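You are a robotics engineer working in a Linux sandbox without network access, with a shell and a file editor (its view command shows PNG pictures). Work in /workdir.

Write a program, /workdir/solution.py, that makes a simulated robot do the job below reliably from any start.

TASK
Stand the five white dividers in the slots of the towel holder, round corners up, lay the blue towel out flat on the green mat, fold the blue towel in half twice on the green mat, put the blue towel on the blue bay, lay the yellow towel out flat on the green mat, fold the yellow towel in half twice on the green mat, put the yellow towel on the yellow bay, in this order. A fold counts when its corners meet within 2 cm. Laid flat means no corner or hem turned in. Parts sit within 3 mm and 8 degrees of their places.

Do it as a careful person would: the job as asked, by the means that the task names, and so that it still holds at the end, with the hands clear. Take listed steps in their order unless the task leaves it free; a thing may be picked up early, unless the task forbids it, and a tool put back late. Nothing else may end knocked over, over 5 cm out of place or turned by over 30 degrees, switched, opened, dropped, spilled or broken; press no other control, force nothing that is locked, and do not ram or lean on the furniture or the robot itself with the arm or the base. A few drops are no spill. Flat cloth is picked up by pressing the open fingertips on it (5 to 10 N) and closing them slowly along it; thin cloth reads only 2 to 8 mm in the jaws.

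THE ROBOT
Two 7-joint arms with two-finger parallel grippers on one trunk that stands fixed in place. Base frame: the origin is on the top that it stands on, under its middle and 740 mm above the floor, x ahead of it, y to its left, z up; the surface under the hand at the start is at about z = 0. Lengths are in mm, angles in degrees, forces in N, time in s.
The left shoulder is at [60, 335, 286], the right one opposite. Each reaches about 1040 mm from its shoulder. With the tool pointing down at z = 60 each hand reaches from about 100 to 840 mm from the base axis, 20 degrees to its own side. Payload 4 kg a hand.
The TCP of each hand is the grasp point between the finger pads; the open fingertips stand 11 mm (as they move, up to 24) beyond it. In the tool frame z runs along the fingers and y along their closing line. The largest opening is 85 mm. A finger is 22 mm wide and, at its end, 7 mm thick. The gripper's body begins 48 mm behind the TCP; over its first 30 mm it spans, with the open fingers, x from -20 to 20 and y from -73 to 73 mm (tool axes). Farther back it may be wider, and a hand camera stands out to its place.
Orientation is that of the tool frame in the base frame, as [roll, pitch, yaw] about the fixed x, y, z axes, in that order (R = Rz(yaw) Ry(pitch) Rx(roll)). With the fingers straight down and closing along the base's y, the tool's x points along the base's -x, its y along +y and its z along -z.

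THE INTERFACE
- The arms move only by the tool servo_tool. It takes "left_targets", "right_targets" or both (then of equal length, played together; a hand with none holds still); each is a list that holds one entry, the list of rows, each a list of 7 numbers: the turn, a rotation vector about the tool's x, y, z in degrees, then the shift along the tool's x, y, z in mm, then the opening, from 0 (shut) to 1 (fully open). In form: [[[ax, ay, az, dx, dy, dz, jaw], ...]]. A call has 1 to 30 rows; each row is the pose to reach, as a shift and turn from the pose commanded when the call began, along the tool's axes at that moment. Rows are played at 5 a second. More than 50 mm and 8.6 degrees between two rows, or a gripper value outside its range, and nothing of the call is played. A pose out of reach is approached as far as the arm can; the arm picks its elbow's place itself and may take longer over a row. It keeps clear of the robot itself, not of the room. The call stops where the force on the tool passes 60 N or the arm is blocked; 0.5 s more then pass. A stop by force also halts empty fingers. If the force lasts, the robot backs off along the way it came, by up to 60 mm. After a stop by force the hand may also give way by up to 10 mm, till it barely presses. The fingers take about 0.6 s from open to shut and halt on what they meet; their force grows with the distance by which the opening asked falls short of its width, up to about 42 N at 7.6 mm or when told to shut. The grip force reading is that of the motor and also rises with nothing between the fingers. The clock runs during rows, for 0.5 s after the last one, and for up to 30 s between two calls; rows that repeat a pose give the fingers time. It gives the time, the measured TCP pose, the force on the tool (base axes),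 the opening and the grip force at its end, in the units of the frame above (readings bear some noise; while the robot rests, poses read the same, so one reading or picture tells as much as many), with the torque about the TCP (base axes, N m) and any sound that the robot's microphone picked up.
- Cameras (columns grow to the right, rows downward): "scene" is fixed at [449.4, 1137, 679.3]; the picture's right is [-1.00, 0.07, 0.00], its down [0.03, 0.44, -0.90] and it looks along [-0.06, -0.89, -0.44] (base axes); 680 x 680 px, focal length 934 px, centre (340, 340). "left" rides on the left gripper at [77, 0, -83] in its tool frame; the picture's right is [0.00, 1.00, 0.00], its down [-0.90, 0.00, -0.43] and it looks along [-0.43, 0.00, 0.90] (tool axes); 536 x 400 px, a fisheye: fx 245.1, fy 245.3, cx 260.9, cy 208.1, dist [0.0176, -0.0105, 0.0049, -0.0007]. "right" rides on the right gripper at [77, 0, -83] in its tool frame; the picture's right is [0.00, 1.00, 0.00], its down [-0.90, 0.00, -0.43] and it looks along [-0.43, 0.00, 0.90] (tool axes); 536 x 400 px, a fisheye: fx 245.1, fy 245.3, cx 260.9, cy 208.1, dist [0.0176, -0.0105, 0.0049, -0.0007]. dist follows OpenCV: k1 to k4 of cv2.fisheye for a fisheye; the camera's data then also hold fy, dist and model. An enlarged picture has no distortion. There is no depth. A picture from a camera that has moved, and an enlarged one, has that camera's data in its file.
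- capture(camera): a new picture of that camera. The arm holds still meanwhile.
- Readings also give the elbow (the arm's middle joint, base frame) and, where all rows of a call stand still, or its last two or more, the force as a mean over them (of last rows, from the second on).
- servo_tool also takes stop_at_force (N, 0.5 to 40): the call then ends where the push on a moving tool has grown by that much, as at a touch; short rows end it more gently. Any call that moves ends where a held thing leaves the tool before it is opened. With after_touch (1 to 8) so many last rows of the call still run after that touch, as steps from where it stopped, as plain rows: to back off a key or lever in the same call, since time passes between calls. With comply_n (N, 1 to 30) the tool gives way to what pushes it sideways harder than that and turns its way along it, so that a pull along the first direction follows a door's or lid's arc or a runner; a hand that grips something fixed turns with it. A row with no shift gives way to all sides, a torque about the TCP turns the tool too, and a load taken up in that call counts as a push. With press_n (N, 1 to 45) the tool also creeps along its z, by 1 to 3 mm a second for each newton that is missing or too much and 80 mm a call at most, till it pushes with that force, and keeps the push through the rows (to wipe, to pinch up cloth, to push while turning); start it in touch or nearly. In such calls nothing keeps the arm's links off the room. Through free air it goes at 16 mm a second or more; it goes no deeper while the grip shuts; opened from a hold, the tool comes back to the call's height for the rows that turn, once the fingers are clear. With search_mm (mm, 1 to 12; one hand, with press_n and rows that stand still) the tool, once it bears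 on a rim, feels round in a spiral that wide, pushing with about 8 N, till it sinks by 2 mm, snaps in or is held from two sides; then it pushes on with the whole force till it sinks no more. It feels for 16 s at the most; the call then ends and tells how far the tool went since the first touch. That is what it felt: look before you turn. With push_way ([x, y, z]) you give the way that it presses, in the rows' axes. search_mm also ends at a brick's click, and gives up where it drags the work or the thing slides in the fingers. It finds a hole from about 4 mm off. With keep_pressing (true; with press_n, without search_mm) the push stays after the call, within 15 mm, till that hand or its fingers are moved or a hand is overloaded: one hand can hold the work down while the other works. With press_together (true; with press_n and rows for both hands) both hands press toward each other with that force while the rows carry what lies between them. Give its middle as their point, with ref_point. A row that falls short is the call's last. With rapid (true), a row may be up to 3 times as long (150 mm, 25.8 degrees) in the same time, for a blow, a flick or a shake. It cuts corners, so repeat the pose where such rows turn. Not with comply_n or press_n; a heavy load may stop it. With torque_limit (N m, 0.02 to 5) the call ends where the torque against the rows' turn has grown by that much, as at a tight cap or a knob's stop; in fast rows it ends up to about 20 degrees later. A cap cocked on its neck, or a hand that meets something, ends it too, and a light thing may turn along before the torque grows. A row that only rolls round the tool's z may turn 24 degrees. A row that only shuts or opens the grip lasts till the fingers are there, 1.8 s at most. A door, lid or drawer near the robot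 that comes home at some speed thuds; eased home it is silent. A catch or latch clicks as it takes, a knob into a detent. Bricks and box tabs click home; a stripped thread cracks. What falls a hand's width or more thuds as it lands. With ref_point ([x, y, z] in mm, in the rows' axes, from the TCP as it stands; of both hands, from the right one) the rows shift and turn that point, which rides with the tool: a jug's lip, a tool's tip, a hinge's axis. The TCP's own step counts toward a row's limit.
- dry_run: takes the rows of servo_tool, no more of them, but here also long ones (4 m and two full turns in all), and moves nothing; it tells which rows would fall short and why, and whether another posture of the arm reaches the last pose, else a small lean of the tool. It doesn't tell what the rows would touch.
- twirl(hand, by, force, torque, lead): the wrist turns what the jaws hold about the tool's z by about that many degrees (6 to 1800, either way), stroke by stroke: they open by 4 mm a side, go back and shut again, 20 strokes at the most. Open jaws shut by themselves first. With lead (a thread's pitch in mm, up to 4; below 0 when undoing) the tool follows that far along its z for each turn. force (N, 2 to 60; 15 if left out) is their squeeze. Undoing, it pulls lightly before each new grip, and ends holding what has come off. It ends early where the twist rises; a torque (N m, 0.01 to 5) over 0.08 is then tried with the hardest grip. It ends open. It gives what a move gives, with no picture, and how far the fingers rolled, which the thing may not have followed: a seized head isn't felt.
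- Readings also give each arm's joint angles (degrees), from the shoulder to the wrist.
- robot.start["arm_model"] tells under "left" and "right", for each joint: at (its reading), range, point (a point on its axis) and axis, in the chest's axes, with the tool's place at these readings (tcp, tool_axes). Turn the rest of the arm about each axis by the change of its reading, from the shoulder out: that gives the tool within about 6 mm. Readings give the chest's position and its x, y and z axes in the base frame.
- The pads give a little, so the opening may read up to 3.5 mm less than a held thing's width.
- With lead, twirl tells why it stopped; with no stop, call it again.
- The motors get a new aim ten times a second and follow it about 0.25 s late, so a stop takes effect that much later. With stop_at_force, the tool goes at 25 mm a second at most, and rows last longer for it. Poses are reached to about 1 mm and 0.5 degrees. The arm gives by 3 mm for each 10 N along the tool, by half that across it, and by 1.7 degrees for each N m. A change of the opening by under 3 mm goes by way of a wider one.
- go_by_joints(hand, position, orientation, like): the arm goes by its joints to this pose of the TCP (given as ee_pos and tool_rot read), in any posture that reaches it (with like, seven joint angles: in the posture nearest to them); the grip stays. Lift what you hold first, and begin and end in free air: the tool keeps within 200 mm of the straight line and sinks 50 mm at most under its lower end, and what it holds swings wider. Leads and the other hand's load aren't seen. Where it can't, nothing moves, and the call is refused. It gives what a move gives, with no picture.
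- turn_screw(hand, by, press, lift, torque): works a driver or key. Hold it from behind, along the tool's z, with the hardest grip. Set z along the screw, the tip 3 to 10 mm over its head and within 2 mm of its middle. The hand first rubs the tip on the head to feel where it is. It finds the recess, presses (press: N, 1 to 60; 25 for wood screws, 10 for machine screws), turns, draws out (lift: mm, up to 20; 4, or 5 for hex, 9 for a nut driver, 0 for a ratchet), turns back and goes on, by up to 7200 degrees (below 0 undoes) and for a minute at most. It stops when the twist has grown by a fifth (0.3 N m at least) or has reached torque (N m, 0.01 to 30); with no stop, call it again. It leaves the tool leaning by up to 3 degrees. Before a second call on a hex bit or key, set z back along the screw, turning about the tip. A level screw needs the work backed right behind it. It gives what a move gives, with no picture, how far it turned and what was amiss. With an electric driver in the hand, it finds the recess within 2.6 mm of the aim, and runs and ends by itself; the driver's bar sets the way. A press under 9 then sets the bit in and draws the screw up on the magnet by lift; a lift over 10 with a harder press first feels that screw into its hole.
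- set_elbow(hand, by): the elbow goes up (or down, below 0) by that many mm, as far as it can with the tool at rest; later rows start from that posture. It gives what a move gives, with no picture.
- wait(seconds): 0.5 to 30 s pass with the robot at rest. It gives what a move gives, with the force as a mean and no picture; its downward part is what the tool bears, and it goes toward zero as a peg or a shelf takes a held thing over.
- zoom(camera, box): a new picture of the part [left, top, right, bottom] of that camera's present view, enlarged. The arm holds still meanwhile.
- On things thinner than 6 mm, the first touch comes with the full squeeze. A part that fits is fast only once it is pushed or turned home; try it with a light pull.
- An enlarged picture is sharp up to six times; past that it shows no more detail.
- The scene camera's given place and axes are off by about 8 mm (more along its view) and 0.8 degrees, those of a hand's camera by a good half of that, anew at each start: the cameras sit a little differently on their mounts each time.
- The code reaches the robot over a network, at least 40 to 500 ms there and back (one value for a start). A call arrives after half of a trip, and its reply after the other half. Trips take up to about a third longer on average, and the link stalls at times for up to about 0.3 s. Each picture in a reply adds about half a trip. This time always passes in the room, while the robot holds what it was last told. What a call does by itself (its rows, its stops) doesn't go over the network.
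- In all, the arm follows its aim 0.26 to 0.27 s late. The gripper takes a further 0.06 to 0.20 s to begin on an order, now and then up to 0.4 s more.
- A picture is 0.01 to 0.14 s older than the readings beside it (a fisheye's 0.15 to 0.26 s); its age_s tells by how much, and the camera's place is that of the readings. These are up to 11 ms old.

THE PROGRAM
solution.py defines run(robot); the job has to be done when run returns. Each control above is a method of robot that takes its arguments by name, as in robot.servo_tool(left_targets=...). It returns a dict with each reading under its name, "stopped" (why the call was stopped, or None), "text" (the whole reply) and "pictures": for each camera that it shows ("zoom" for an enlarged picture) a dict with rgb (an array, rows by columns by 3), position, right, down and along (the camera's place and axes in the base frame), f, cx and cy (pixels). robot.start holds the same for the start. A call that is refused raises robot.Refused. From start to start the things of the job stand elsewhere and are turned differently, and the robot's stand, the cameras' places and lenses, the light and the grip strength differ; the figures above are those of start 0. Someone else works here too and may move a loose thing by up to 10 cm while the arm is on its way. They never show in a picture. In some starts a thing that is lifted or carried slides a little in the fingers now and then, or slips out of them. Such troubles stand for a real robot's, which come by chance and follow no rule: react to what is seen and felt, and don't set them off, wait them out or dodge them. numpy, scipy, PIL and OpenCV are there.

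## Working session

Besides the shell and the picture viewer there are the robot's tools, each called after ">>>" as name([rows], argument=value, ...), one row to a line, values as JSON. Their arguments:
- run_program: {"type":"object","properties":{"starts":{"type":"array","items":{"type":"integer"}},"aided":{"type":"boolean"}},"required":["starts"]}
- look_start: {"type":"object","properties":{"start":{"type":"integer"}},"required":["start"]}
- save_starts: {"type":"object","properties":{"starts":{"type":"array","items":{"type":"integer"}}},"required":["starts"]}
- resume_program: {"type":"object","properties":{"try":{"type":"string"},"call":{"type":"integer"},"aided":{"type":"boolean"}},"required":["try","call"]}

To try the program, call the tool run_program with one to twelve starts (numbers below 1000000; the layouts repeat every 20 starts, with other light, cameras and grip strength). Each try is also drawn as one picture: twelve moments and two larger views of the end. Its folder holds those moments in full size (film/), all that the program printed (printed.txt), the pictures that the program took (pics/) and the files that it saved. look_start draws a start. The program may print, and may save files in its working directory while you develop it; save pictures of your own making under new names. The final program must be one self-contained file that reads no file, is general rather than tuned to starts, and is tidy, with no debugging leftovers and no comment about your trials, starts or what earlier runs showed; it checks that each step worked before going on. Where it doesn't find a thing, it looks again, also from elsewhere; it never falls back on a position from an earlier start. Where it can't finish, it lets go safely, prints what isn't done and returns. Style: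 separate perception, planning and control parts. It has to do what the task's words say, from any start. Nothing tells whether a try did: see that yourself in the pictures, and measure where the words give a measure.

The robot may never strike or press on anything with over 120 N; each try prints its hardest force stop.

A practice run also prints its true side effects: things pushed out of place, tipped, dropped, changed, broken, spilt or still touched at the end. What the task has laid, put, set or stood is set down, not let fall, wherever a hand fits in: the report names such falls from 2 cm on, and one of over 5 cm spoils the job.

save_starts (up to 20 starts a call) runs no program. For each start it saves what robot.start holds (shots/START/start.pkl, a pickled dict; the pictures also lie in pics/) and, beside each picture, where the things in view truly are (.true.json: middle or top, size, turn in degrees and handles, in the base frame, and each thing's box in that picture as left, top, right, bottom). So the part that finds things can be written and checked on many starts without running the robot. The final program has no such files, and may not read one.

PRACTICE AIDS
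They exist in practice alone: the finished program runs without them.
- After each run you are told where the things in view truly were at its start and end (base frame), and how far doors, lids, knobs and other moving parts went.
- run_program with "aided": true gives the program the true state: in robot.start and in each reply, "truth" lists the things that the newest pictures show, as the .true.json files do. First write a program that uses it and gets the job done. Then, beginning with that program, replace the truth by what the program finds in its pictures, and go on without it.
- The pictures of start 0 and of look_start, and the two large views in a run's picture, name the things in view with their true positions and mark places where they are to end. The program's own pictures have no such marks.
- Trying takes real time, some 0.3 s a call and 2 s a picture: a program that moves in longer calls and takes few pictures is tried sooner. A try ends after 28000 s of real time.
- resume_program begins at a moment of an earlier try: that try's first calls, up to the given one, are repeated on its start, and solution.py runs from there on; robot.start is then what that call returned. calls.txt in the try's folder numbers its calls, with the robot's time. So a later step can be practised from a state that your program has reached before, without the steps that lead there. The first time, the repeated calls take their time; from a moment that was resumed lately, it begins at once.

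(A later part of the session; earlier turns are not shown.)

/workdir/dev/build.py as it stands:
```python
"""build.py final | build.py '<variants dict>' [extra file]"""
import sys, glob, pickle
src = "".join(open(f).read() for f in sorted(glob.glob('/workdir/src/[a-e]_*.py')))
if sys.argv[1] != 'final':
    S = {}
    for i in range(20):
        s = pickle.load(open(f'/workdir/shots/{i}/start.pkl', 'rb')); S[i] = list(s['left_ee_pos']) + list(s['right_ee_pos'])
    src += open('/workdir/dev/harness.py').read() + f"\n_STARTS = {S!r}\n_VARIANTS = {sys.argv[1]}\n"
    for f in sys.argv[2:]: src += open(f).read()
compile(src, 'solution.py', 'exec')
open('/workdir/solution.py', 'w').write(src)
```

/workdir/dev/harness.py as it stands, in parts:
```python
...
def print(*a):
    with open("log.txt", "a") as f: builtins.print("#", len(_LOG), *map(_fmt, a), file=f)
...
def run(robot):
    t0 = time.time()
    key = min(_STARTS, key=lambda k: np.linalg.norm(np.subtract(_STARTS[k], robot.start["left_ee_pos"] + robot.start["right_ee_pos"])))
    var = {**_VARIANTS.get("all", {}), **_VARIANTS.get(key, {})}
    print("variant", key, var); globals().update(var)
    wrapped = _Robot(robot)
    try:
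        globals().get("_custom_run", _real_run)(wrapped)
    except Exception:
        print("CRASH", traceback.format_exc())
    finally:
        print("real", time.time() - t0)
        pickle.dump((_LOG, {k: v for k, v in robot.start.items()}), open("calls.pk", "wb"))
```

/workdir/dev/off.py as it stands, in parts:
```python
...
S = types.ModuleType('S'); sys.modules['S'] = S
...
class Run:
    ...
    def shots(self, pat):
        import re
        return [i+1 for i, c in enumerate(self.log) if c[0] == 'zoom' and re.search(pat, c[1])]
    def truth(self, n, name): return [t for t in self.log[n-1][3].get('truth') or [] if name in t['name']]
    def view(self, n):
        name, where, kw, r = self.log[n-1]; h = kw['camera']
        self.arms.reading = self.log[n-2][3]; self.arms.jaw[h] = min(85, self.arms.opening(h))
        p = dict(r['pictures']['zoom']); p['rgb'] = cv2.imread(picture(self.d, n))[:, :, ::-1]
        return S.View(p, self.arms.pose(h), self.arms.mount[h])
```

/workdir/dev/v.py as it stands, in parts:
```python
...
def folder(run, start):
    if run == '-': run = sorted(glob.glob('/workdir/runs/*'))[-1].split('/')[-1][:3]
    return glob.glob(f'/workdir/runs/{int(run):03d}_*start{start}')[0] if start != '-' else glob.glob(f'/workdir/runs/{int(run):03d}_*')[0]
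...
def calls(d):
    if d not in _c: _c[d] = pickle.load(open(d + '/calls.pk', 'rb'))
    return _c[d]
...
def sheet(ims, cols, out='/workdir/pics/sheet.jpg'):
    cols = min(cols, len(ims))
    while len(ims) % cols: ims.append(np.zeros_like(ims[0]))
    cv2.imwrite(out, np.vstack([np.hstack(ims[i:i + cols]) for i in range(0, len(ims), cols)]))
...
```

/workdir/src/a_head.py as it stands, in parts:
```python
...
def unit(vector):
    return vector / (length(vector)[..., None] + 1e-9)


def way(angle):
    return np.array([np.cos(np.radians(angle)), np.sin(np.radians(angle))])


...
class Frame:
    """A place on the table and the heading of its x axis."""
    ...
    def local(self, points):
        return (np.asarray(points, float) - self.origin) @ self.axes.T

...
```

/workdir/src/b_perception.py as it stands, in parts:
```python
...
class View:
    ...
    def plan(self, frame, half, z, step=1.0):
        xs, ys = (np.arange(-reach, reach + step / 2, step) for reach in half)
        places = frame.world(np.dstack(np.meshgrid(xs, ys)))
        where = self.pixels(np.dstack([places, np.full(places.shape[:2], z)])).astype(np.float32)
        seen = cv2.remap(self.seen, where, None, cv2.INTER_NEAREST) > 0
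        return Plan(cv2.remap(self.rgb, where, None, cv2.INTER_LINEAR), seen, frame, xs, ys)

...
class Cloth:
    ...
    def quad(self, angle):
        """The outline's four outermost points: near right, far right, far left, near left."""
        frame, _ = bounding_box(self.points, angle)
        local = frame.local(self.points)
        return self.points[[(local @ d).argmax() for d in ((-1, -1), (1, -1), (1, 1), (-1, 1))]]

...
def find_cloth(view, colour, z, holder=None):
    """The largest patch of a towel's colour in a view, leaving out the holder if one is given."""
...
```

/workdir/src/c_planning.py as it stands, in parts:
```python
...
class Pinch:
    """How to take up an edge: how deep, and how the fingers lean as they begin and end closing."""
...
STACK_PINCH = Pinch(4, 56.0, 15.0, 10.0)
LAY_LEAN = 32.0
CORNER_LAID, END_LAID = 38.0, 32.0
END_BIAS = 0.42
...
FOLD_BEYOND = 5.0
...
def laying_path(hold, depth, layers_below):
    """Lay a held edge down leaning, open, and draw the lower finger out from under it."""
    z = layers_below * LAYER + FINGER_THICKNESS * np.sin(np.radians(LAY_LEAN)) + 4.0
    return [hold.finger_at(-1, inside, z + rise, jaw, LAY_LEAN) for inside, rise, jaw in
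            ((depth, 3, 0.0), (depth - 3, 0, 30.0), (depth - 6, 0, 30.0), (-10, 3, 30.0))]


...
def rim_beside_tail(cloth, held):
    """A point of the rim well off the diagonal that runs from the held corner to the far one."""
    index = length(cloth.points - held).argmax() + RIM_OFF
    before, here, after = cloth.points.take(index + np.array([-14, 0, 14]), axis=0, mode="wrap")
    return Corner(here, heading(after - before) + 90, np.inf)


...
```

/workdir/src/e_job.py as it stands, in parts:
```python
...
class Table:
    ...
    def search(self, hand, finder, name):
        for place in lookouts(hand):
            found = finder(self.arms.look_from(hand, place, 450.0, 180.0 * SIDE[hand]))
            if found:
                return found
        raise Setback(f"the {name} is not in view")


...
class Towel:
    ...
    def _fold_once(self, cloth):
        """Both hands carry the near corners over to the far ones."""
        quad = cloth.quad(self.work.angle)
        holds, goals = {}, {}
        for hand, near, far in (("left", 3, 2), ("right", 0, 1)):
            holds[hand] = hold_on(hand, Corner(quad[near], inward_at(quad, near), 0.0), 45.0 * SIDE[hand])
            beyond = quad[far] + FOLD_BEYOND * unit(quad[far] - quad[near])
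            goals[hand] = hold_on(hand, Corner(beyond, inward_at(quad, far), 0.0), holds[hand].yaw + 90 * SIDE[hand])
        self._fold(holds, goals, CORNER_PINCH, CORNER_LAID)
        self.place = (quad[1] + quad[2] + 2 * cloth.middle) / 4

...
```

View /workdir/pics/sheet.jpg

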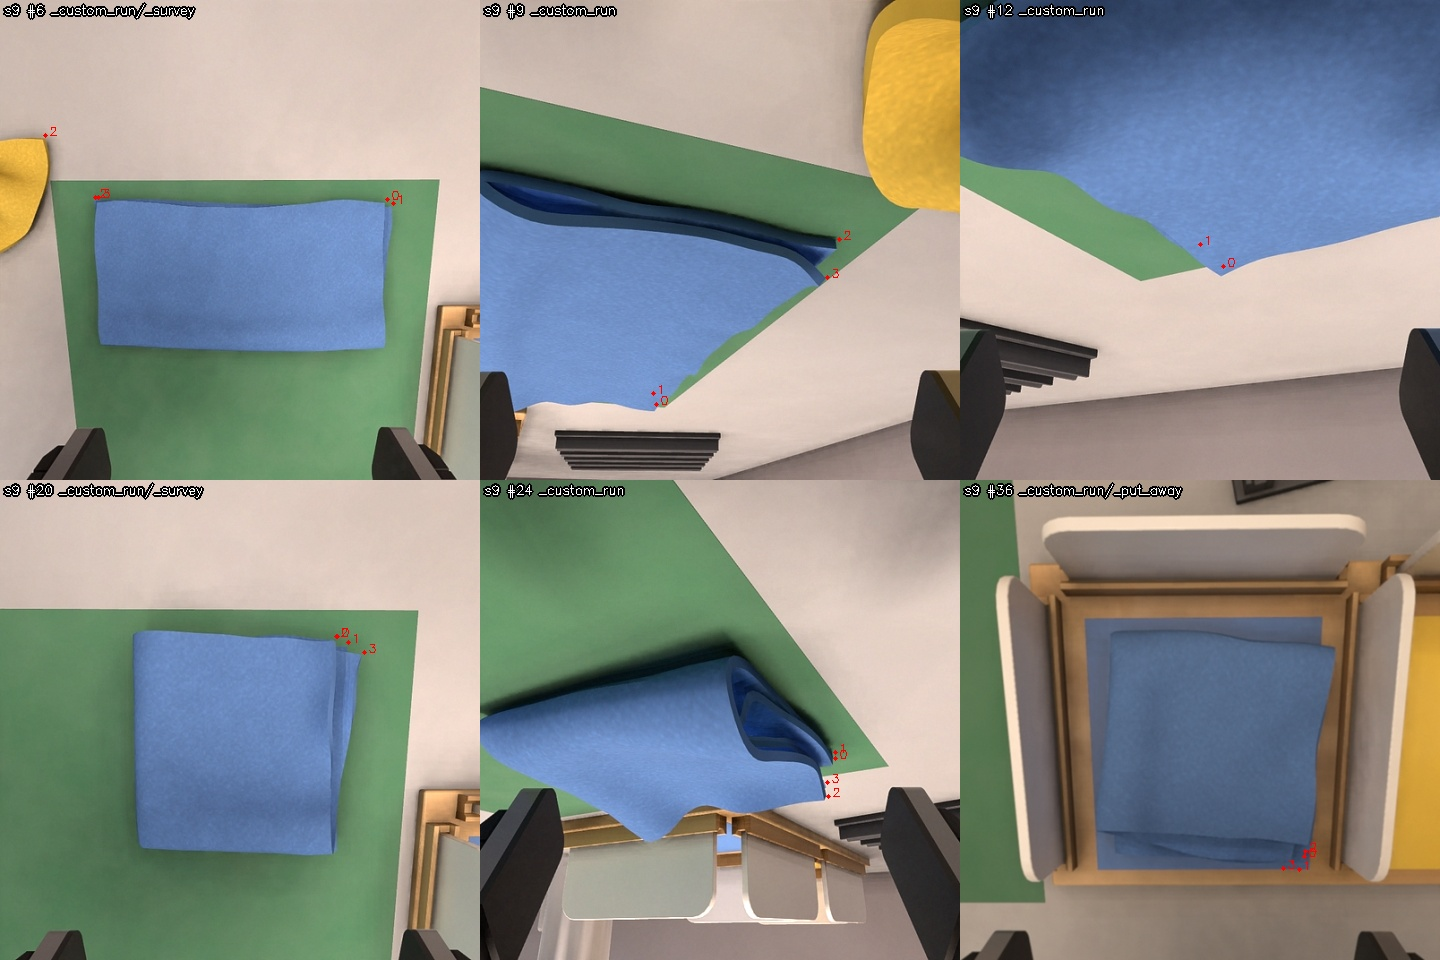

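```bash
cd /workdir && python3 - <<'E'
import re
p='src/c_planning.py'; s=open(p).read()
s=s.replace("LAY_LEAN = 32.0\n","LAY_LEAN, LAY_RISE = 32.0, 4.0\nFOLD_SHIFT = 6.0\n")
s=s.replace("np.sin(np.radians(LAY_LEAN)) + 4.0","np.sin(np.radians(LAY_LEAN)) + LAY_RISE")
open(p,'w').write(s)
p='src/e_job.py'; s=open(p).read()
s=s.replace("beyond = quad[far] + FOLD_BEYOND * unit(quad[far] - quad[near])","beyond = quad[far] + FOLD_BEYOND * unit(quad[far] - quad[near]) + FOLD_SHIFT * unit(quad[1] - quad[2])")
open(p,'w').write(s)
p='dev/harness.py'; s=open(p).read()
s=s.replace("globals().update(var)","globals().update({k: Pinch(*v) if k.endswith('PINCH') else v for k, v in var.items()})")
open(p,'w').write(s)
E
cat > dev/fs.py <<'E'
"""fs.py RUN [starts]: fold summary from truth. Offsets rel. to the bottom corner (far right): layer2, layer3, layer4"""
import sys, glob, re, numpy as np
sys.path.insert(0,'/workdir/dev'); from v import *
run=sys.argv[1]
if run=='-': run=sorted(glob.glob('/workdir/runs/*'))[-1].split('/')[-1][:3]
starts=sys.argv[2].split(',') if len(sys.argv)>2 and sys.argv[2]!='-' else sorted([d.split('start')[-1] for d in glob.glob(f'/workdir/runs/{int(run):03d}_*')],key=int)
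I=lambda a:' '.join(','.join(str(int(round(x))) for x in r) for r in np.atleast_2d(a))
sp=lambda c:int(round(np.linalg.norm(c[:,None,:2]-c[None,:,:2],axis=2).max()))
for s in starts:
    d=folder(run,s); L=open(d+'/log.txt').read().split('\n')
    print('==',s,L[0].split(' ',4)[-1][:150])
    for l in L[1:]:
        if re.search(r'NOTE|CRASH|Error|GAVE|: ',l) and l.startswith(('#','<')) or 'Error' in l: print('   ',l[:170])
    log=calls(d)[0]; last={}; stage=None; out=[]; colour=None; order=None; steps=''
    for n,(name,where,kw,r) in enumerate(log,1):
        if name=='zoom':
            for t in r.get('truth') or []:
                if 'own_corners' in t: last[t['name'].split()[0]]=(np.array(t['own_corners']),np.array(t['centre']),t['lies_open'],n)
        m=re.search(r'_fold_once|_fold_again|_put_away|_lay_flat|_free_an_edge|_shake_out|_even|_survey',where)
        now=m.group(0) if m else stage
        if now!=stage or n==len(log):
            if now in('_lay_flat','_free_an_edge','_shake_out'): steps+=now[1]
            if now=='_fold_once':
                colour=min(last,key=lambda k:np.linalg.norm(last[k][1][:2]-[365,60])); c,mid,o,k=last[colour]
                order=[int(((c-mid)[:,:2]@q).argmax()) for q in ((1,-1),(-1,-1),(-1,1),(1,1))]
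                print(f'  {colour[0]} {steps} #{k} z {I(c[order,2])}',end=''); steps=''
            if stage=='_survey' and prev=='_fold_once':
                c=last[colour][0][order]; print(f' | half {I([c[1]-c[0],c[2]-c[3]])}',end='' if now=='_fold_again' else '\n')
            if stage=='_survey' and prev in('_fold_again','_even'):
                c=last[colour][0][order]; print(f' | #{last[colour][3]} {I(c[1:]-c[0])} ({sp(c)})',end='' if now in('_put_away','_even') else '\n')
            if stage=='_put_away':
                c=last[colour][0][order]; e=c[1:]-c[0]
                print(f' | bay {I(np.c_[-e[:,1],e[:,0],e[:,2]])} ({sp(c)}) at {I(last[colour][1][:2]-[305,-237 if colour=="blue" else -433])}')
            prev,stage=stage,now
E
python3 dev/fs.py 19
python3 dev/build.py '{"all":{"CORNER_LAID":42,"FOLD_BEYOND":2,"END_LAID":34},13:{"LAY_RISE":16},14:{"LAY_RISE":16,"LAY_LEAN":42},15:{"LAY_RISE":28},16:{"LAY_RISE":28,"LAY_LEAN":42},17:{"LAY_RISE":40,"LAY_LEAN":42},18:{"LAY_RISE":24,"LAY_LEAN":50}}'
```

```text
== 9 {}
  b fl #220 z 3,4,4,3 | half 1,10,11 -3,-7,14 | #238 2,9,7 -4,-12,9 1,6,29 (22) | bay 9,-2,5 1,-10,6 16,12,26 (27) at 8,-5
  y fl #296 z 18,4,14,3 | half 6,12,0 -8,-5,6 | #313 6,11,-1 -11,-18,8 -2,0,17 (34) | bay 2,23,5 -12,-10,12 0,8,19 (36) at 12,-9
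== 10 {}
  b fl #227 z 14,4,5,3 | half 2,10,3 -2,-7,16 | #245 2,10,3 -10,-17,0 -2,-1,17 (30) | bay 4,1,6 -4,-15,6 11,4,24 (24) at 10,-7
  y fl #306 z 14,4,3,3 | half -3,7,2 -4,-9,22 | #323 -4,5,4 -1,-6,6 -2,8,28 (14) | bay -2,5,7 -6,-7,11 1,12,27 (20) at 6,-15
== 11 {}
  b fl #219 z 16,5,3,3 | half 0,3,5 -7,-10,22 | #237 0,2,5 -3,-9,7 3,8,29 (18) | bay -16,-6,2 -17,-17,6 -5,7,25 (27) at 5,-6
  y fl #294 z 13,4,4,3 | half 3,11,4 -7,-6,14 | #312 4,12,0 -9,-13,0 4,23,13 (38) | bay 8,29,-13 -5,-3,4 11,35,8 (41) at 9,1
== 12 {}
  b fl #224 z 15,8,18,3 | half 3,6,3 -5,-7,6 | #242 2,6,4 -9,-15,16 2,4,23 (24) | bay -1,1,6 -12,-12,19 3,11,25 (27) at 11,-6
  y ffll #335 z 9,3,4,8 | half 1,11,11 -3,-6,18 | #352 1,8,3 -2,-10,4 -1,1,19 (18) | bay 6,0,6 1,-8,9 11,6,23 (17) at 5,-5
```

>>> run_program(starts=[13,14,15,16,17,18], aided=true)

```text
start 13: the program ran to its end; ended at 765 s after 323 calls; force stops 0; side effects: none; picture: runs/022_start13/film.png
truly, at the start (base frame, mm): white divider middle [625.0, -400.0, 44.0], turned 14.0 degrees; white divider middle [615.0, -359.0, 44.0], turned 14.0 degrees; white divider middle [604.0, -319.0, 44.0], turned 14.0 degrees; white divider middle [594.0, -278.0, 44.0], turned 14.0 degrees; white divider middle [583.0, -237.0, 44.0], turned 14.0 degrees; blue towel middle [281.0, 348.0, 23.0], its own corners [[221.0, 386.0, 3.0], [297.0, 330.0, 4.0], [364.0, 234.0, 12.0], [226.0, 411.0, 38.0]], 27% lying open; green mat top [365.0, 60.0, 0.0], turned -90.0 degrees; blue bay top [305.0, -237.0, 12.0], turned -90.0 degrees; yellow towel middle [481.0, 348.0, 23.0], its own corners [[421.0, 386.0, 3.0], [497.0, 330.0, 4.0], [566.0, 236.0, 12.0], [426.0, 409.0, 37.0]], 27% lying open; yellow bay top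 [305.0, -433.0, 12.0], turned -90.0 degrees; divider stand middle [604.0, -319.0, 9.0], turned 14.0 degrees; wooden towel holder middle [315.0, -335.0, 13.0], turned -90.0 degrees
truly, at the end (base frame, mm): white divider middle [312.0, -530.0, 50.0], turned 0.0 degrees; white divider middle [408.0, -432.0, 50.0], turned 90.0 degrees; white divider middle [312.0, -335.0, 50.0], turned 0.0 degrees; white divider middle [408.0, -237.0, 50.0], turned 90.0 degrees; white divider middle [312.0, -140.0, 50.0], turned 0.0 degrees; blue towel middle [315.0, -243.0, 25.0], its own corners [[246.0, -300.0, 20.0], [258.0, -311.0, 18.0], [254.0, -304.0, 40.0], [236.0, -287.0, 22.0]], 28% lying open; green mat top [365.0, 60.0, 0.0], turned -90.0 degrees; blue bay top [305.0, -237.0, 12.0], turned -90.0 degrees; yellow towel middle [311.0, -440.0, 24.0], its own corners [[243.0, -500.0, 16.0], [258.0, -507.0, 17.0], [255.0, -504.0, 39.0], [238.0, -495.0, 18.0]], 28% lying open; yellow bay top [305.0, -432.0, 12.0], turned -90.0 degrees; wooden towel holder middle [315.0, -335.0, 13.0], turned -90.0 degrees; divider stand middle [604.0, -319.0, 9.0], turned 14.0 degrees

start 14: the program ran to its end; ended at 407 s after 234 calls; force stops 0; side effects: none; picture: runs/022_start14/film.png
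truly, at the start (base frame, mm): white divider middle [545.0, -398.0, 44.0], turned -6.0 degrees; white divider middle [549.0, -357.0, 44.0], turned -6.0 degrees; white divider middle [553.0, -315.0, 44.0], turned -6.0 degrees; white divider middle [557.0, -273.0, 44.0], turned -6.0 degrees; white divider middle [561.0, -231.0, 44.0], turned -6.0 degrees; blue towel middle [281.0, 348.0, 23.0], its own corners [[221.0, 386.0, 3.0], [297.0, 330.0, 4.0], [364.0, 234.0, 12.0], [226.0, 411.0, 38.0]], 27% lying open; green mat top [365.0, 60.0, 0.0], turned -90.0 degrees; blue bay top [305.0, -237.0, 12.0], turned -90.0 degrees; yellow towel middle [481.0, 348.0, 23.0], its own corners [[421.0, 386.0, 3.0], [497.0, 330.0, 4.0], [566.0, 236.0, 12.0], [426.0, 409.0, 37.0]], 27% lying open; yellow bay top [305.0, -433.0, 12.0], turned -90.0 degrees; divider stand middle [553.0, -315.0, 9.0], turned -6.0 degrees; wooden towel holder middle [315.0, -335.0, 13.0], turned -90.0 degrees
truly, at the end (base frame, mm): white divider middle [312.0, -530.0, 50.0], turned 0.0 degrees; white divider middle [408.0, -432.0, 50.0], turned 90.0 degrees; white divider middle [311.0, -335.0, 50.0], turned 0.0 degrees; white divider middle [408.0, -238.0, 50.0], turned 90.0 degrees; white divider middle [312.0, -140.0, 50.0], turned 0.0 degrees; blue towel middle [437.0, -9.0, 13.0], its own corners [[507.0, -74.0, 4.0], [497.0, -73.0, 16.0], [490.0, -77.0, 18.0], [501.0, -72.0, 23.0]], 27% lying open; green mat top [365.0, 60.0, 0.0], turned -90.0 degrees; blue bay top [305.0, -237.0, 12.0], turned -90.0 degrees; yellow towel middle [481.0, 348.0, 23.0], its own corners [[421.0, 386.0, 3.0], [497.0, 330.0, 4.0], [566.0, 236.0, 12.0], [426.0, 409.0, 37.0]], 27% lying open; yellow bay top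 [305.0, -432.0, 12.0], turned -90.0 degrees; divider stand middle [553.0, -315.0, 9.0], turned -6.0 degrees; wooden towel holder middle [315.0, -335.0, 13.0], turned -90.0 degrees

start 15: the program ran to its end; ended at 1150 s after 495 calls; force stops 0; side effects: none; picture: runs/022_start15/film.png
truly, at the start (base frame, mm): white divider middle [553.0, -442.0, 44.0], turned 3.0 degrees; white divider middle [551.0, -400.0, 44.0], turned 3.0 degrees; white divider middle [549.0, -359.0, 44.0], turned 3.0 degrees; white divider middle [548.0, -317.0, 44.0], turned 3.0 degrees; white divider middle [546.0, -275.0, 44.0], turned 3.0 degrees; blue towel middle [281.0, 348.0, 23.0], its own corners [[221.0, 386.0, 3.0], [297.0, 330.0, 4.0], [364.0, 234.0, 12.0], [226.0, 411.0, 38.0]], 27% lying open; green mat top [365.0, 60.0, 0.0], turned -90.0 degrees; blue bay top [305.0, -237.0, 12.0], turned -90.0 degrees; yellow towel middle [481.0, 348.0, 23.0], its own corners [[421.0, 386.0, 3.0], [497.0, 330.0, 4.0], [566.0, 236.0, 12.0], [426.0, 409.0, 37.0]], 27% lying open; yellow bay top [305.0, -433.0, 12.0], turned -90.0 degrees; divider stand middle [549.0, -359.0, 9.0], turned 3.0 degrees; wooden towel holder middle [315.0, -335.0, 13.0], turned -90.0 degrees
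truly, at the end (base frame, mm): white divider middle [312.0, -530.0, 50.0], turned 0.0 degrees; white divider middle [408.0, -432.0, 50.0], turned 90.0 degrees; white divider middle [312.0, -335.0, 50.0], turned 0.0 degrees; white divider middle [408.0, -237.0, 50.0], turned 90.0 degrees; white divider middle [312.0, -140.0, 50.0], turned 0.0 degrees; blue towel middle [313.0, -248.0, 24.0], its own corners [[254.0, -303.0, 15.0], [241.0, -307.0, 22.0], [239.0, -301.0, 26.0], [249.0, -304.0, 33.0]], 27% lying open; green mat top [365.0, 60.0, 0.0], turned -90.0 degrees; blue bay top [305.0, -237.0, 12.0], turned -90.0 degrees; yellow towel middle [385.0, 54.0, 3.0], its own corners [[524.0, 188.0, 10.0], [520.0, -83.0, 9.0], [246.0, -82.0, 12.0], [251.0, 194.0, 3.0]], 100% lying open; yellow bay top [305.0, -432.0, 12.0], turned -90.0 degrees; divider stand middle [549.0, -359.0, 9.0], turned 3.0 degrees; wooden towel holder middle [315.0, -335.0, 13.0], turned -90.0 degrees

start 16: the program ran to its end; ended at 416 s after 233 calls; force stops 0; side effects: towel blue is still touched; picture: runs/022_start16/film.png
truly, at the start (base frame, mm): white divider middle [588.0, -394.0, 44.0], turned 20.0 degrees; white divider middle [573.0, -355.0, 44.0], turned 20.0 degrees; white divider middle [559.0, -315.0, 44.0], turned 20.0 degrees; white divider middle [545.0, -276.0, 44.0], turned 20.0 degrees; white divider middle [530.0, -236.0, 44.0], turned 20.0 degrees; blue towel middle [281.0, 348.0, 23.0], its own corners [[221.0, 386.0, 3.0], [297.0, 330.0, 4.0], [364.0, 234.0, 12.0], [226.0, 411.0, 38.0]], 27% lying open; green mat top [365.0, 60.0, 0.0], turned -90.0 degrees; blue bay top [305.0, -237.0, 12.0], turned -90.0 degrees; yellow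 towel middle [481.0, 348.0, 23.0], its own corners [[421.0, 386.0, 3.0], [497.0, 330.0, 4.0], [566.0, 236.0, 12.0], [426.0, 409.0, 37.0]], 27% lying open; yellow bay top [305.0, -433.0, 12.0], turned -90.0 degrees; divider stand middle [559.0, -315.0, 9.0], turned 20.0 degrees; wooden towel holder middle [315.0, -335.0, 13.0], turned -90.0 degrees
truly, at the end (base frame, mm): white divider middle [312.0, -530.0, 50.0], turned 0.0 degrees; white divider middle [408.0, -432.0, 50.0], turned 90.0 degrees; white divider middle [312.0, -335.0, 50.0], turned 0.0 degrees; white divider middle [408.0, -237.0, 50.0], turned 90.0 degrees; white divider middle [311.0, -140.0, 50.0], turned 0.0 degrees; blue towel middle [457.0, -16.0, 17.0], its own corners [[521.0, -71.0, 14.0], [524.0, -70.0, 8.0], [521.0, -70.0, 43.0], [512.0, -88.0, 37.0]], 24% lying open; green mat top [365.0, 60.0, 0.0], turned -90.0 degrees; blue bay top [305.0, -238.0, 12.0], turned -90.0 degrees; yellow towel middle [481.0, 348.0, 23.0], its own corners [[421.0, 386.0, 3.0], [497.0, 330.0, 4.0], [566.0, 236.0, 12.0], [426.0, 409.0, 37.0]], 27% lying open; yellow bay top [305.0, -433.0, 12.0], turned -90.0 degrees; divider stand middle [559.0, -315.0, 9.0], turned 20.0 degrees; wooden towel holder middle [315.0, -335.0, 13.0], turned -90.0 degrees

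start 17: the program ran to its end; ended at 612 s after 420 calls; force stops 0; side effects: none; picture: runs/022_start17/film.png
truly, at the start (base frame, mm): white divider middle [570.0, -392.0, 44.0], turned 3.0 degrees; white divider middle [568.0, -350.0, 44.0], turned 3.0 degrees; white divider middle [566.0, -308.0, 44.0], turned 3.0 degrees; white divider middle [563.0, -266.0, 44.0], turned 3.0 degrees; white divider middle [561.0, -224.0, 44.0], turned 3.0 degrees; blue towel middle [281.0, 348.0, 23.0], its own corners [[221.0, 386.0, 3.0], [297.0, 330.0, 4.0], [364.0, 234.0, 12.0], [226.0, 411.0, 38.0]], 27% lying open; green mat top [365.0, 60.0, 0.0], turned -90.0 degrees; blue bay top [305.0, -237.0, 12.0], turned -90.0 degrees; yellow towel middle [481.0, 348.0, 23.0], its own corners [[421.0, 386.0, 3.0], [497.0, 330.0, 4.0], [566.0, 236.0, 12.0], [426.0, 409.0, 37.0]], 27% lying open; yellow bay top [305.0, -433.0, 12.0], turned -90.0 degrees; divider stand middle [566.0, -308.0, 9.0], turned 3.0 degrees; wooden towel holder middle [315.0, -335.0, 13.0], turned -90.0 degrees
truly, at the end (base frame, mm): white divider middle [312.0, -470.0, 15.0], turned 1.0 degrees; white divider middle [312.0, -531.0, 50.0], turned 0.0 degrees; white divider middle [409.0, -434.0, 50.0], turned 90.0 degrees; white divider middle [312.0, -336.0, 50.0], turned 0.0 degrees; white divider middle [409.0, -239.0, 50.0], turned 90.0 degrees; blue towel middle [461.0, -31.0, 14.0], its own corners [[527.0, -85.0, 10.0], [529.0, -79.0, 3.0], [501.0, -17.0, 26.0], [518.0, -121.0, 3.0]], 30% lying open; green mat top [365.0, 60.0, 0.0], turned -90.0 degrees; blue bay top [306.0, -239.0, 12.0], turned -90.0 degrees; yellow towel middle [481.0, 348.0, 23.0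], its own corners [[421.0, 386.0, 3.0], [497.0, 330.0, 4.0], [566.0, 236.0, 12.0], [426.0, 409.0, 37.0]], 27% lying open; yellow bay top [306.0, -434.0, 12.0], turned -90.0 degrees; divider stand middle [566.0, -310.0, 9.0], turned 3.0 degrees; wooden towel holder middle [316.0, -336.0, 13.0], turned -90.0 degrees

start 18: the program ran to its end; ended at 500 s after 241 calls; force stops 0; side effects: towel blue is still touched; picture: runs/022_start18/film.png
truly, at the start (base frame, mm): white divider middle [623.0, -383.0, 44.0], turned 27.0 degrees; white divider middle [604.0, -346.0, 44.0], turned 27.0 degrees; white divider middle [585.0, -309.0, 44.0], turned 27.0 degrees; white divider middle [566.0, -271.0, 44.0], turned 27.0 degrees; white divider middle [547.0, -234.0, 44.0], turned 27.0 degrees; blue towel middle [281.0, 348.0, 23.0], its own corners [[221.0, 386.0, 3.0], [297.0, 330.0, 4.0], [364.0, 234.0, 12.0], [226.0, 411.0, 38.0]], 27% lying open; green mat top [365.0, 60.0, 0.0], turned -90.0 degrees; blue bay top [305.0, -237.0, 12.0], turned -90.0 degrees; yellow towel middle [481.0, 348.0, 23.0], its own corners [[421.0, 386.0, 3.0], [497.0, 330.0, 4.0], [566.0, 236.0, 12.0], [426.0, 409.0, 37.0]], 27% lying open; yellow bay top [305.0, -433.0, 12.0], turned -90.0 degrees; wooden towel holder middle [315.0, -335.0, 13.0], turned -90.0 degrees; divider stand middle [585.0, -309.0, 9.0], turned 27.0 degrees
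truly, at the end (base frame, mm): white divider middle [311.0, -530.0, 50.0], turned 0.0 degrees; white divider middle [408.0, -431.0, 50.0], turned 90.0 degrees; white divider middle [311.0, -335.0, 50.0], turned 0.0 degrees; white divider middle [408.0, -236.0, 50.0], turned 90.0 degrees; white divider middle [310.0, -139.0, 50.0], turned 0.0 degrees; blue towel middle [447.0, -14.0, 20.0], its own corners [[507.0, -78.0, 13.0], [510.0, -79.0, 7.0], [500.0, -22.0, 64.0], [494.0, -34.0, 73.0]], 25% lying open; green mat top [365.0, 60.0, 0.0], turned -90.0 degrees; blue bay top [305.0, -237.0, 12.0], turned -90.0 degrees; yellow towel middle [481.0, 348.0, 23.0], its own corners [[421.0, 386.0, 3.0], [497.0, 330.0, 4.0], [566.0, 236.0, 12.0], [426.0, 409.0, 37.0]], 27% lying open; yellow bay top [305.0, -432.0, 12.0], turned -90.0 degrees; divider stand middle [585.0, -309.0, 9.0], turned 27.0 degrees; wooden towel holder middle [315.0, -335.0, 13.0], turned -90.0 degrees
```

```bash
cd /workdir && python3 dev/fs.py -
```

```text
== 13 {'CORNER_LAID': 42, 'FOLD_BEYOND': 2, 'END_LAID': 34, 'LAY_RISE': 16}
  b fl #219 z 14,3,3,3 | half -5,-2,4 -8,-9,15 | #236 -6,-1,5 -13,-21,6 -3,-4,21 (25) | bay -11,-12,2 -24,-22,4 -7,-4,22 (33) at 10,-6
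  y fl #292 z 15,4,4,3 | half -2,0,6 -4,-11,16 | #309 -2,0,6 -7,-12,6 -1,3,23 (16) | bay -7,-15,-1 -12,-20,1 -3,-3,22 (23) at 6,-7
== 14 {'CORNER_LAID': 42, 'FOLD_BEYOND': 2, 'END_LAID': 34, 'LAY_RISE': 16, 'LAY_LEAN': 42}
    # 232 NOTE finish/_fold_again/_fold [left hand out of reach, approached as far as the arm can: row 10 (row 10: the arm would meet the other arm; short by 3.0 mm and 0.0 d
    # 233 NOTE finish/_survey/look_from/travel [left hand out of reach, approached as far as the arm can: row 1 (row 1: the arm would meet the other arm; short by 34.0 mm and
    # 233 blue towel: the left hand fell short of its goal
    # 233 CRASH Traceback (most recent call last):
    <run_path>.Setback: the left hand fell short of its goal
  b fl #218 z 3,3,7,3 | half -13,4,17 -12,-19,6== 15 {'CORNER_LAID': 42, 'FOLD_BEYOND': 2, 'END_LAID': 34, 'LAY_RISE': 28}
    # 384 yellow towel: the right hand fell short of its goal
    # 495 CRASH Traceback (most recent call last):
    <run_path>.Setback: the yellow towel could not be finished
  b fl #216 z 12,3,7,13 | half 1,-1,18 0,-8,7 | #234 6,-6,7 9,-25,9 5,-13,17 (27) | bay 4,-13,7 -2,-15,11 1,-5,18 (15) at 8,-11
== 16 {'CORNER_LAID': 42, 'FOLD_BEYOND': 2, 'END_LAID': 34, 'LAY_RISE': 28, 'LAY_LEAN': 42}
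    # 232 NOTE finish/_fold_again/_fold [left hand out of reach, approached as far as the arm can: row 9 (row 9: joint 6 at its end (1 is at the shoulder); short by 9.0 mm an
    # 232 blue towel: the left hand fell short of its goal
    # 232 CRASH Traceback (most recent call last):
    <run_path>.Setback: the left hand fell short of its goal
  b fl #217 z 14,5,4,3 | half -3,-1,6 -1,-2,14== 17 {'CORNER_LAID': 42, 'FOLD_BEYOND': 2, 'END_LAID': 34, 'LAY_RISE': 40, 'LAY_LEAN': 42}
    # 64 NOTE fill/_insert [stopped in row 1 (right hand): the held thing left the tool; the commanded pose is now the measured one]
    # 64 divider: stopped in row 1 (right hand): the held thing left the tool; the commanded pose is now the measured one
    # 134 NOTE fill/_take [stopped in row 6 (right hand): the held thing left the tool; the commanded pose is now the measured one]
    # 134 divider: stopped in row 6 (right hand): the held thing left the tool; the commanded pose is now the measured one
    # 233 divider: no divider is left in the stand
    # 245 divider: no divider between the fingers
    # 257 divider: no divider between the fingers
    # 315 divider: no divider is left in the stand
    # 327 divider: no divider between the fingers
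    # 338 divider: no divider between the fingers
    # 350 divider: no divider between the fingers
    # 360 divider: no divider between the fingers
    # 361 GAVE UP a divider could not be stood in its slot
    # 419 NOTE finish/_fold_again/_fold [left hand out of reach, approached as far as the arm can: row 8 (row 8: joint 6 at its end (1 is at the shoulder); short by 8.0 mm an
    # 419 blue towel: the left hand fell short of its goal
    # 419 CRASH Traceback (most recent call last):
    <run_path>.Setback: the left hand fell short of its goal
  b fl #404 z 3,3,5,3 | half -3,-6,10 7,-10,12== 18 {'CORNER_LAID': 42, 'FOLD_BEYOND': 2, 'END_LAID': 34, 'LAY_RISE': 24, 'LAY_LEAN': 50}
    # 239 NOTE finish/_fold_again/_fold [left hand out of reach, approached as far as the arm can: row 23 (row 23: joint 6 at its end (1 is at the shoulder); short by 8.0 mm 
    # 240 NOTE finish/_fold_again/_fold [left hand out of reach, approached as far as the arm can: row 1 (row 1: joint 6 at its end (1 is at the shoulder); short by 4.0 mm an
    # 240 blue towel: the left hand fell short of its goal
    # 240 CRASH Traceback (most recent call last):
    <run_path>.Setback: the left hand fell short of its goal
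  b fl #226 z 15,4,3,3 | half -3,1,6 -4,-8,15
```

```bash
cd /workdir && python3 dev/tw.py 22 15 survey | grep -v "blue c" | sed -n '22,100p' | cut -c1-130 | awk '!/T[0-9]/ || $4!=p {print} {if (/T[0-9]/) p=$4}'; python3 - <<'E'
import sys; sys.path.insert(0,'dev'); from v import *
for s,a,b in ((13,230,236),(14,229,233),(16,229,232),(18,237,240)):
    for n,c in list(enumerate(calls(folder(22,s))[0],1))[a-1:b]:
        if c[0]!='zoom' and c[0]!='wait': print(s,n,c[1][-25:],np.array(c[3]['left_joint angles']).astype(int),np.array(c[3]['left_elbow']).astype(int),np.array(c[3]['right_elbow']).astype(int))
print([j['range'] for j in calls(folder(22,13))[1]['arm_model']['left']['joints']] if 'joints' in calls(folder(22,13))[1]['arm_model']['left'] else calls(folder(22,13))[1]['arm_model']['left'])
E
```

```text
# 226 neat 1 [1.1 3.6] [-7.7 -3.9] 97.4
# 229 pinch [7.7]
# 234 neat 2 [2.2 8.8] [-1.4 -5.3] 102.0
# 239 pinch [9.6]
# 254 neat 0 [-34.8 -151.1] [-200.0 -174.4] 25.4
# 260 pinch [4.4]
# 270 pinch [4.3]
# 272 width 257.8
  T279 finish yell c[450  75   5] top18 open0.88 [ 478 -114    3] [293  64   3] [432 269  15] [521  38   3]
# 279 neat 0 [0.0 -4.6] [-82.2 -10.6] 84.0
# 282 pinch [3.6 7.1]
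# 284 width 246.1
  T290 finish yell c[436  30   5] top22 open0.91 [ 350 -129   22] [272 124   3] [538 195  10] [476 -48   3]
# 290 neat 0 [-2.7 4.7] [-18.0 -57.1] 87.7
# 293 pinch [4.0 6.0]
# 295 width 250.6
  T301 finish yell c[429  34   5] top24 open0.89 [ 352 -129   24] [263 119   3] [523 205  11] [477 -55   3]
# 301 neat 0 [2.0 1.0] [-16.0 -57.3] 85.8
# 304 pinch [3.7 7.9]
# 306 width 245.0
  T312 finish yell c[433  30   5] top22 open0.86 [ 345 -129   21] [272 127   3] [542 192   6] [471 -65   3]
# 312 neat 0 [-2.7 2.2] [-18.9 -56.6] 84.7
  T321 finish yell c[535 105  15] top48 open0.36 [506 -12  24] [449 198   3] [423 162   3] [496 -17  12]
# 324 neat 0 [-114.8 -36.6] [-159.0 -199.4] 34.8
# 330 pinch [3.2]
# 339 pinch [7.7]
# 341 width 307.5
  T348 finish yell c[478  86   7] top30 open0.49 [627 -52   6] [374  21   5] [415 278  16] [381  26   9]
# 348 neat 0 [-97.3 112.3] [-3.9 -8.0] 45.3
# 354 pinch [4.8]
# 363 pinch [7.8]
# 365 width 182.2
  T372 finish yell c[432 109   7] top28 open0.51 [230 112  16] [468 218   6] [602  10  17] [460 228  21]
# 372 neat 0 [110.5 -85.4] [-6.2 -6.6] 49.3
# 378 pinch [5.2]
# 384 yellow towel: the right hand fell short of its goal
  T390 finish yell c[513 100  12] top50 open0.44 [488 150   3] [621 139   7] [502 -78  18] [628 156  23]
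# 394 neat 0 [-74.2 -5.0] [-182.6 -101.6] 42.1
# 400 pinch [4.3]
# 409 pinch [7.6]
# 411 width 179.4
  T418 finish yell c[430 117   7] top23 open0.54 [229 122  14] [473 221   4] [590   8  18] [468 245  19]
# 418 neat 0 [-0.8 -3.1] [-147.3 -8.5] 52.4
  T427 finish yell c[558 117  14] top33 open0.35 [414 161  16] [535 178   3] [530 -12  13] [560 192   3]
# 430 neat 0 [-93.7 -46.0] [-154.5 -144.6] 32.2
# 436 pinch [8.0]
# 445 pinch [8.4]
# 447 width 182.4
  T454 finish yell c[467 122  11] top32 open0.36 [304 156  18] [410 155   8] [523 -34  10] [397 171   3]
# 454 neat 0 [33.0 -115.7] [-109.3 -115.3] 34.4
# 460 pinch [7.6]
# 468 pinch [6.3]
# 470 width 191.2
  T477 finish yell c[463 102  10] top36 open0.54 [304 169   3] [428   0   3] [504 -32  10] [404 181   3]
# 477 neat 0 [-93.1 5.2] [-115.0 -83.4] 51.6
# 480 pinch [4.8 6.5]
# 482 width 247.8
  T488 finish yell c[468  66   6] top22 open0.69 [376 225   3] [346 -44   6] [483 -92  14] [457 172   3]
# 488 neat 0 [-75.8 29.4] [-81.9 -46.1] 67.0
# 491 pinch [4.2 5.2]
# 493 width 237.4
# 495 CRASH Traceback (most recent call last):
  File "solution.py", line 1257, in run
  File "solution.py", line 1216, in run
  File "solution.py", line 1014, in finish
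<run_path>.Setback: the yellow towel could not be finished
# 495 real 2102.8
13 230 /_fold_again/_fold/_pinch [ 15  39   1 112 -23  27   6] [321 266 613] [ 165 -383  691]
13 231 /_fold_again/_fold/_pinch [ 17  39   1 112 -23  26   4] [319 255 608] [ 165 -383  691]
13 232 finish/_fold_again/_fold [ 60  70  23  42  -1  93 -47] [257 -17 421] [ 165 -383  691]
13 233 finish/_fold_again/_fold [ 60  74  23  29  -1 102 -49] [267 -20 394] [ 165 -383  691]
13 234 /_survey/look_from/travel [ 69  23  25  97   0  51 -47] [124 167 671] [ 165 -383  691]
14 229 /_fold_again/_fold/_pinch [ 14  38   3 115 -26  26  13] [318 268 612] [ 163 -405  685]
14 230 /_fold_again/_fold/_pinch [ 17  38   3 114 -27  27  11] [316 255 616] [ 163 -405  685]
14 231 finish/_fold_again/_fold [ 64  76  27  35   0 103 -47] [244 -37 381] [ 163 -405  685]
14 232 finish/_fold_again/_fold [ 62  80  27  22   0 112 -47] [254 -38 349] [ 163 -405  685]
14 233 /_survey/look_from/travel [ 62  80  27  22   0 112 -47] [254 -38 349] [ 163 -405  685]
16 229 /_fold_again/_fold/_pinch [ 15  38   2 115 -26  25   8] [313 268 615] [ 164 -399  688]
16 230 /_fold_again/_fold/_pinch [ 17  38   2 114 -27  26   6] [311 256 609] [ 164 -399  688]
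16 231 finish/_fold_again/_fold [ 60  80  27  21   0 112 -49] [273 -23 350] [ 164 -399  688]
16 232 finish/_fold_again/_fold [ 59  82  27  15  -1 117 -48] [278 -22 342] [ 164 -399  688]
18 237 /_fold_again/_fold/_pinch [ 15  38   3 114 -26  27  11] [315 265 617] [ 161 -392  687]
18 238 /_fold_again/_fold/_pinch [ 18  39   3 113 -26  27   9] [316 249 611] [ 161 -392  687]
18 239 finish/_fold_again/_fold [ 61  83  20  18  10 117 -48] [266 -36 333] [ 161 -392  687]
18 240 finish/_fold_again/_fold [ 62  84  30  17   0 117 -46] [259 -40 324] [ 161 -392  687]
{'at': [-20.85, 18.38, -57.66, 87.74, 15.59, 82.45, 142.46], 'range': [[-175.0, 175.0], [-126.0, 126.0], [-175.0, 175.0], [2.0, 145.0], [-175.0, 175.0], [-117.0, 117.0], [-175.0, 175.0]], 'point': [[60.0, 330.0, -128.3], [58.1, 335.0, 0.0], [117.8, 364.6, 199.7], [176.2, 383.2, 401.0], [336.5, 252.3, 375.4], [419.7, 188.2, 361.5], [419.6, 188.0, 194.0]], 'axis': [[0.0, 0.0, -1.0], [-0.356, 0.9345, 0.0], [0.2947, 0.1123, 0.949], [0.5589, 0.7853, -0.2664], [0.7861, -0.604, -0.1312], [0.6093, 0.793, 0.0], [0.0002, -0.0002, -1.0]], 'slides': [False, False, False, False, False, False, False], 'tcp': [419.7, 188.0, 52.0], 'tool_axes': [[-1.0, -0.0001, -0.0002], [-0.0001, 1.0, -0.0002], [0.0002, -0.0002, -1.0]]}
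```

```bash
cd /workdir && python3 dev/v.py pics 22:15:279,290,301,324,348,372,394,418,430,454,477,488 19:9:208,284 19:10:215 19:12:287,311,323 250 6
```

```text
18 tiles
```

View /workdir/pics/sheet.jpg

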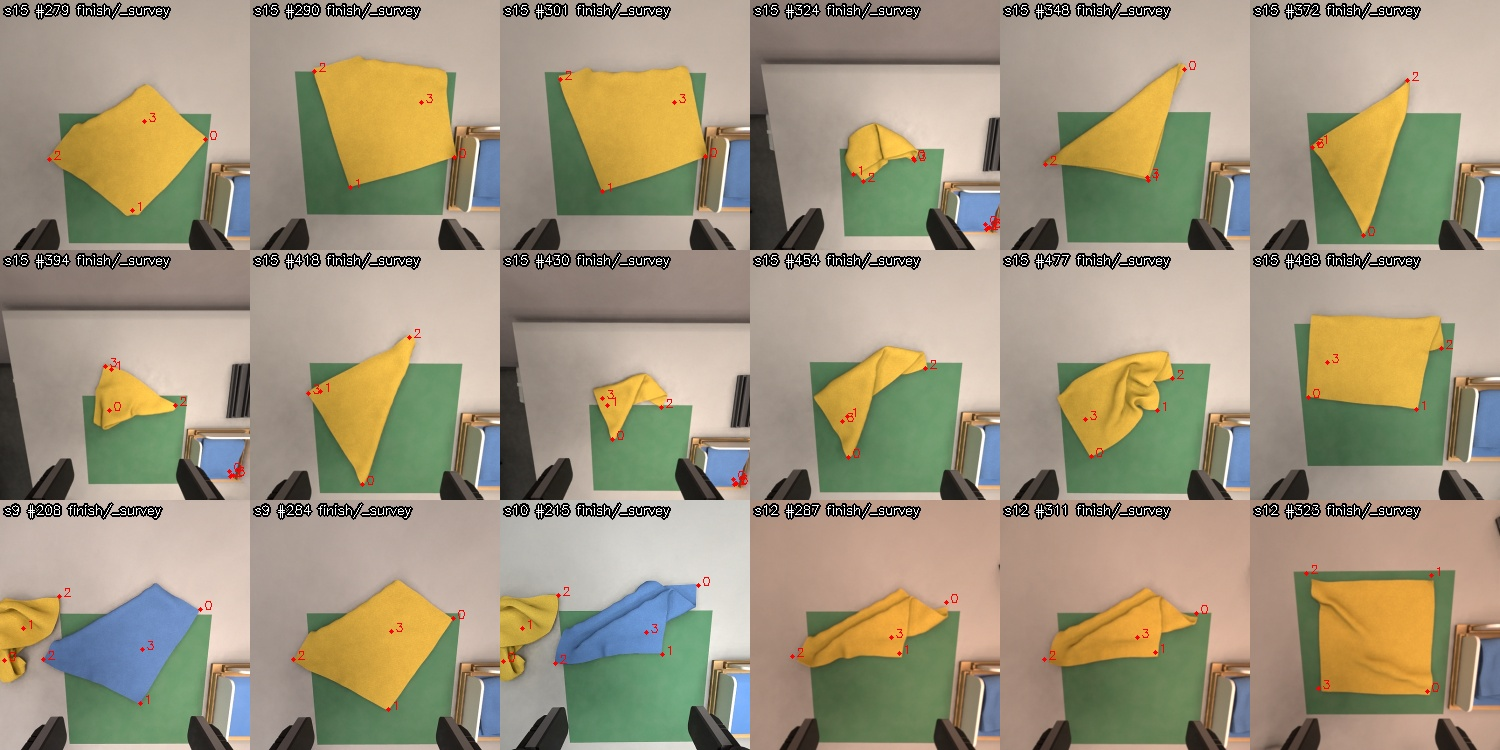

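```bash
cd /workdir && cat > dev/o_kite.py <<'E'
import sys; sys.path.insert(0,'/workdir/dev')
from off import *
from v import tile
ims=[]
for spec in sys.argv[1:]:
    run,starts=spec.split(':')
    for s in starts.split(','):
        r=Run(run,s)
        for n in r.shots('free_an_edge'):
            if r.log[n-1][2]['camera']!='right': continue
            v=r.view(n); held=np.array(r.log[n-2][3]['left_ee_pos'][:2])
            T=min(r.truth(n,' towel'),key=lambda t:np.linalg.norm(np.array(t.get('centre',[9e3,0])[:2])-[430,60])); col=T['name'].split()[0]
            P=v.plan(S.Frame(np.array([420.,60.]),22),(220,110),6.0)
            im=np.ascontiguousarray(np.clip(P.rgb[...,::-1]*1.2,0,255).astype(np.uint8))
            px=lambda p:tuple(int(x) for x in P.frame.local(p[:2])+[220,110])
            k=S.find_cloth(v,col,6.0,S.Frame(np.array([305.,-335.]))); rim=S.rim_beside_tail(k,held)
            cv2.arrowedLine(im,px(rim.tip),px(rim.tip+42*S.way(rim.inward)),(255,255,255),2)
            for i,c in enumerate(T['own_corners']): cv2.circle(im,px(np.array(c)),4,(0,0,255) if c[2]>7 else (0,0,0),-1)
            im=np.ascontiguousarray(np.rot90(im[::-1]))
            o=[c[3]['right_opening'] for c in r.log[n:n+5] if 'press_n' in c[2]]
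            im=cv2.resize(im,None,fx=.68,fy=.68,interpolation=cv2.INTER_AREA)
            cv2.putText(im,f"s{s} #{n} {o}",(2,12),0,0.4,(0,0,0),3);cv2.putText(im,f"s{s} #{n} {o}",(2,12),0,0.4,(255,255,255),1); ims.append(im)
sheet(ims,10)
E
python3 dev/o_kite.py 19:9,10,11,12 22:13,15,14,16,17,18
```

```text
(no output)
```

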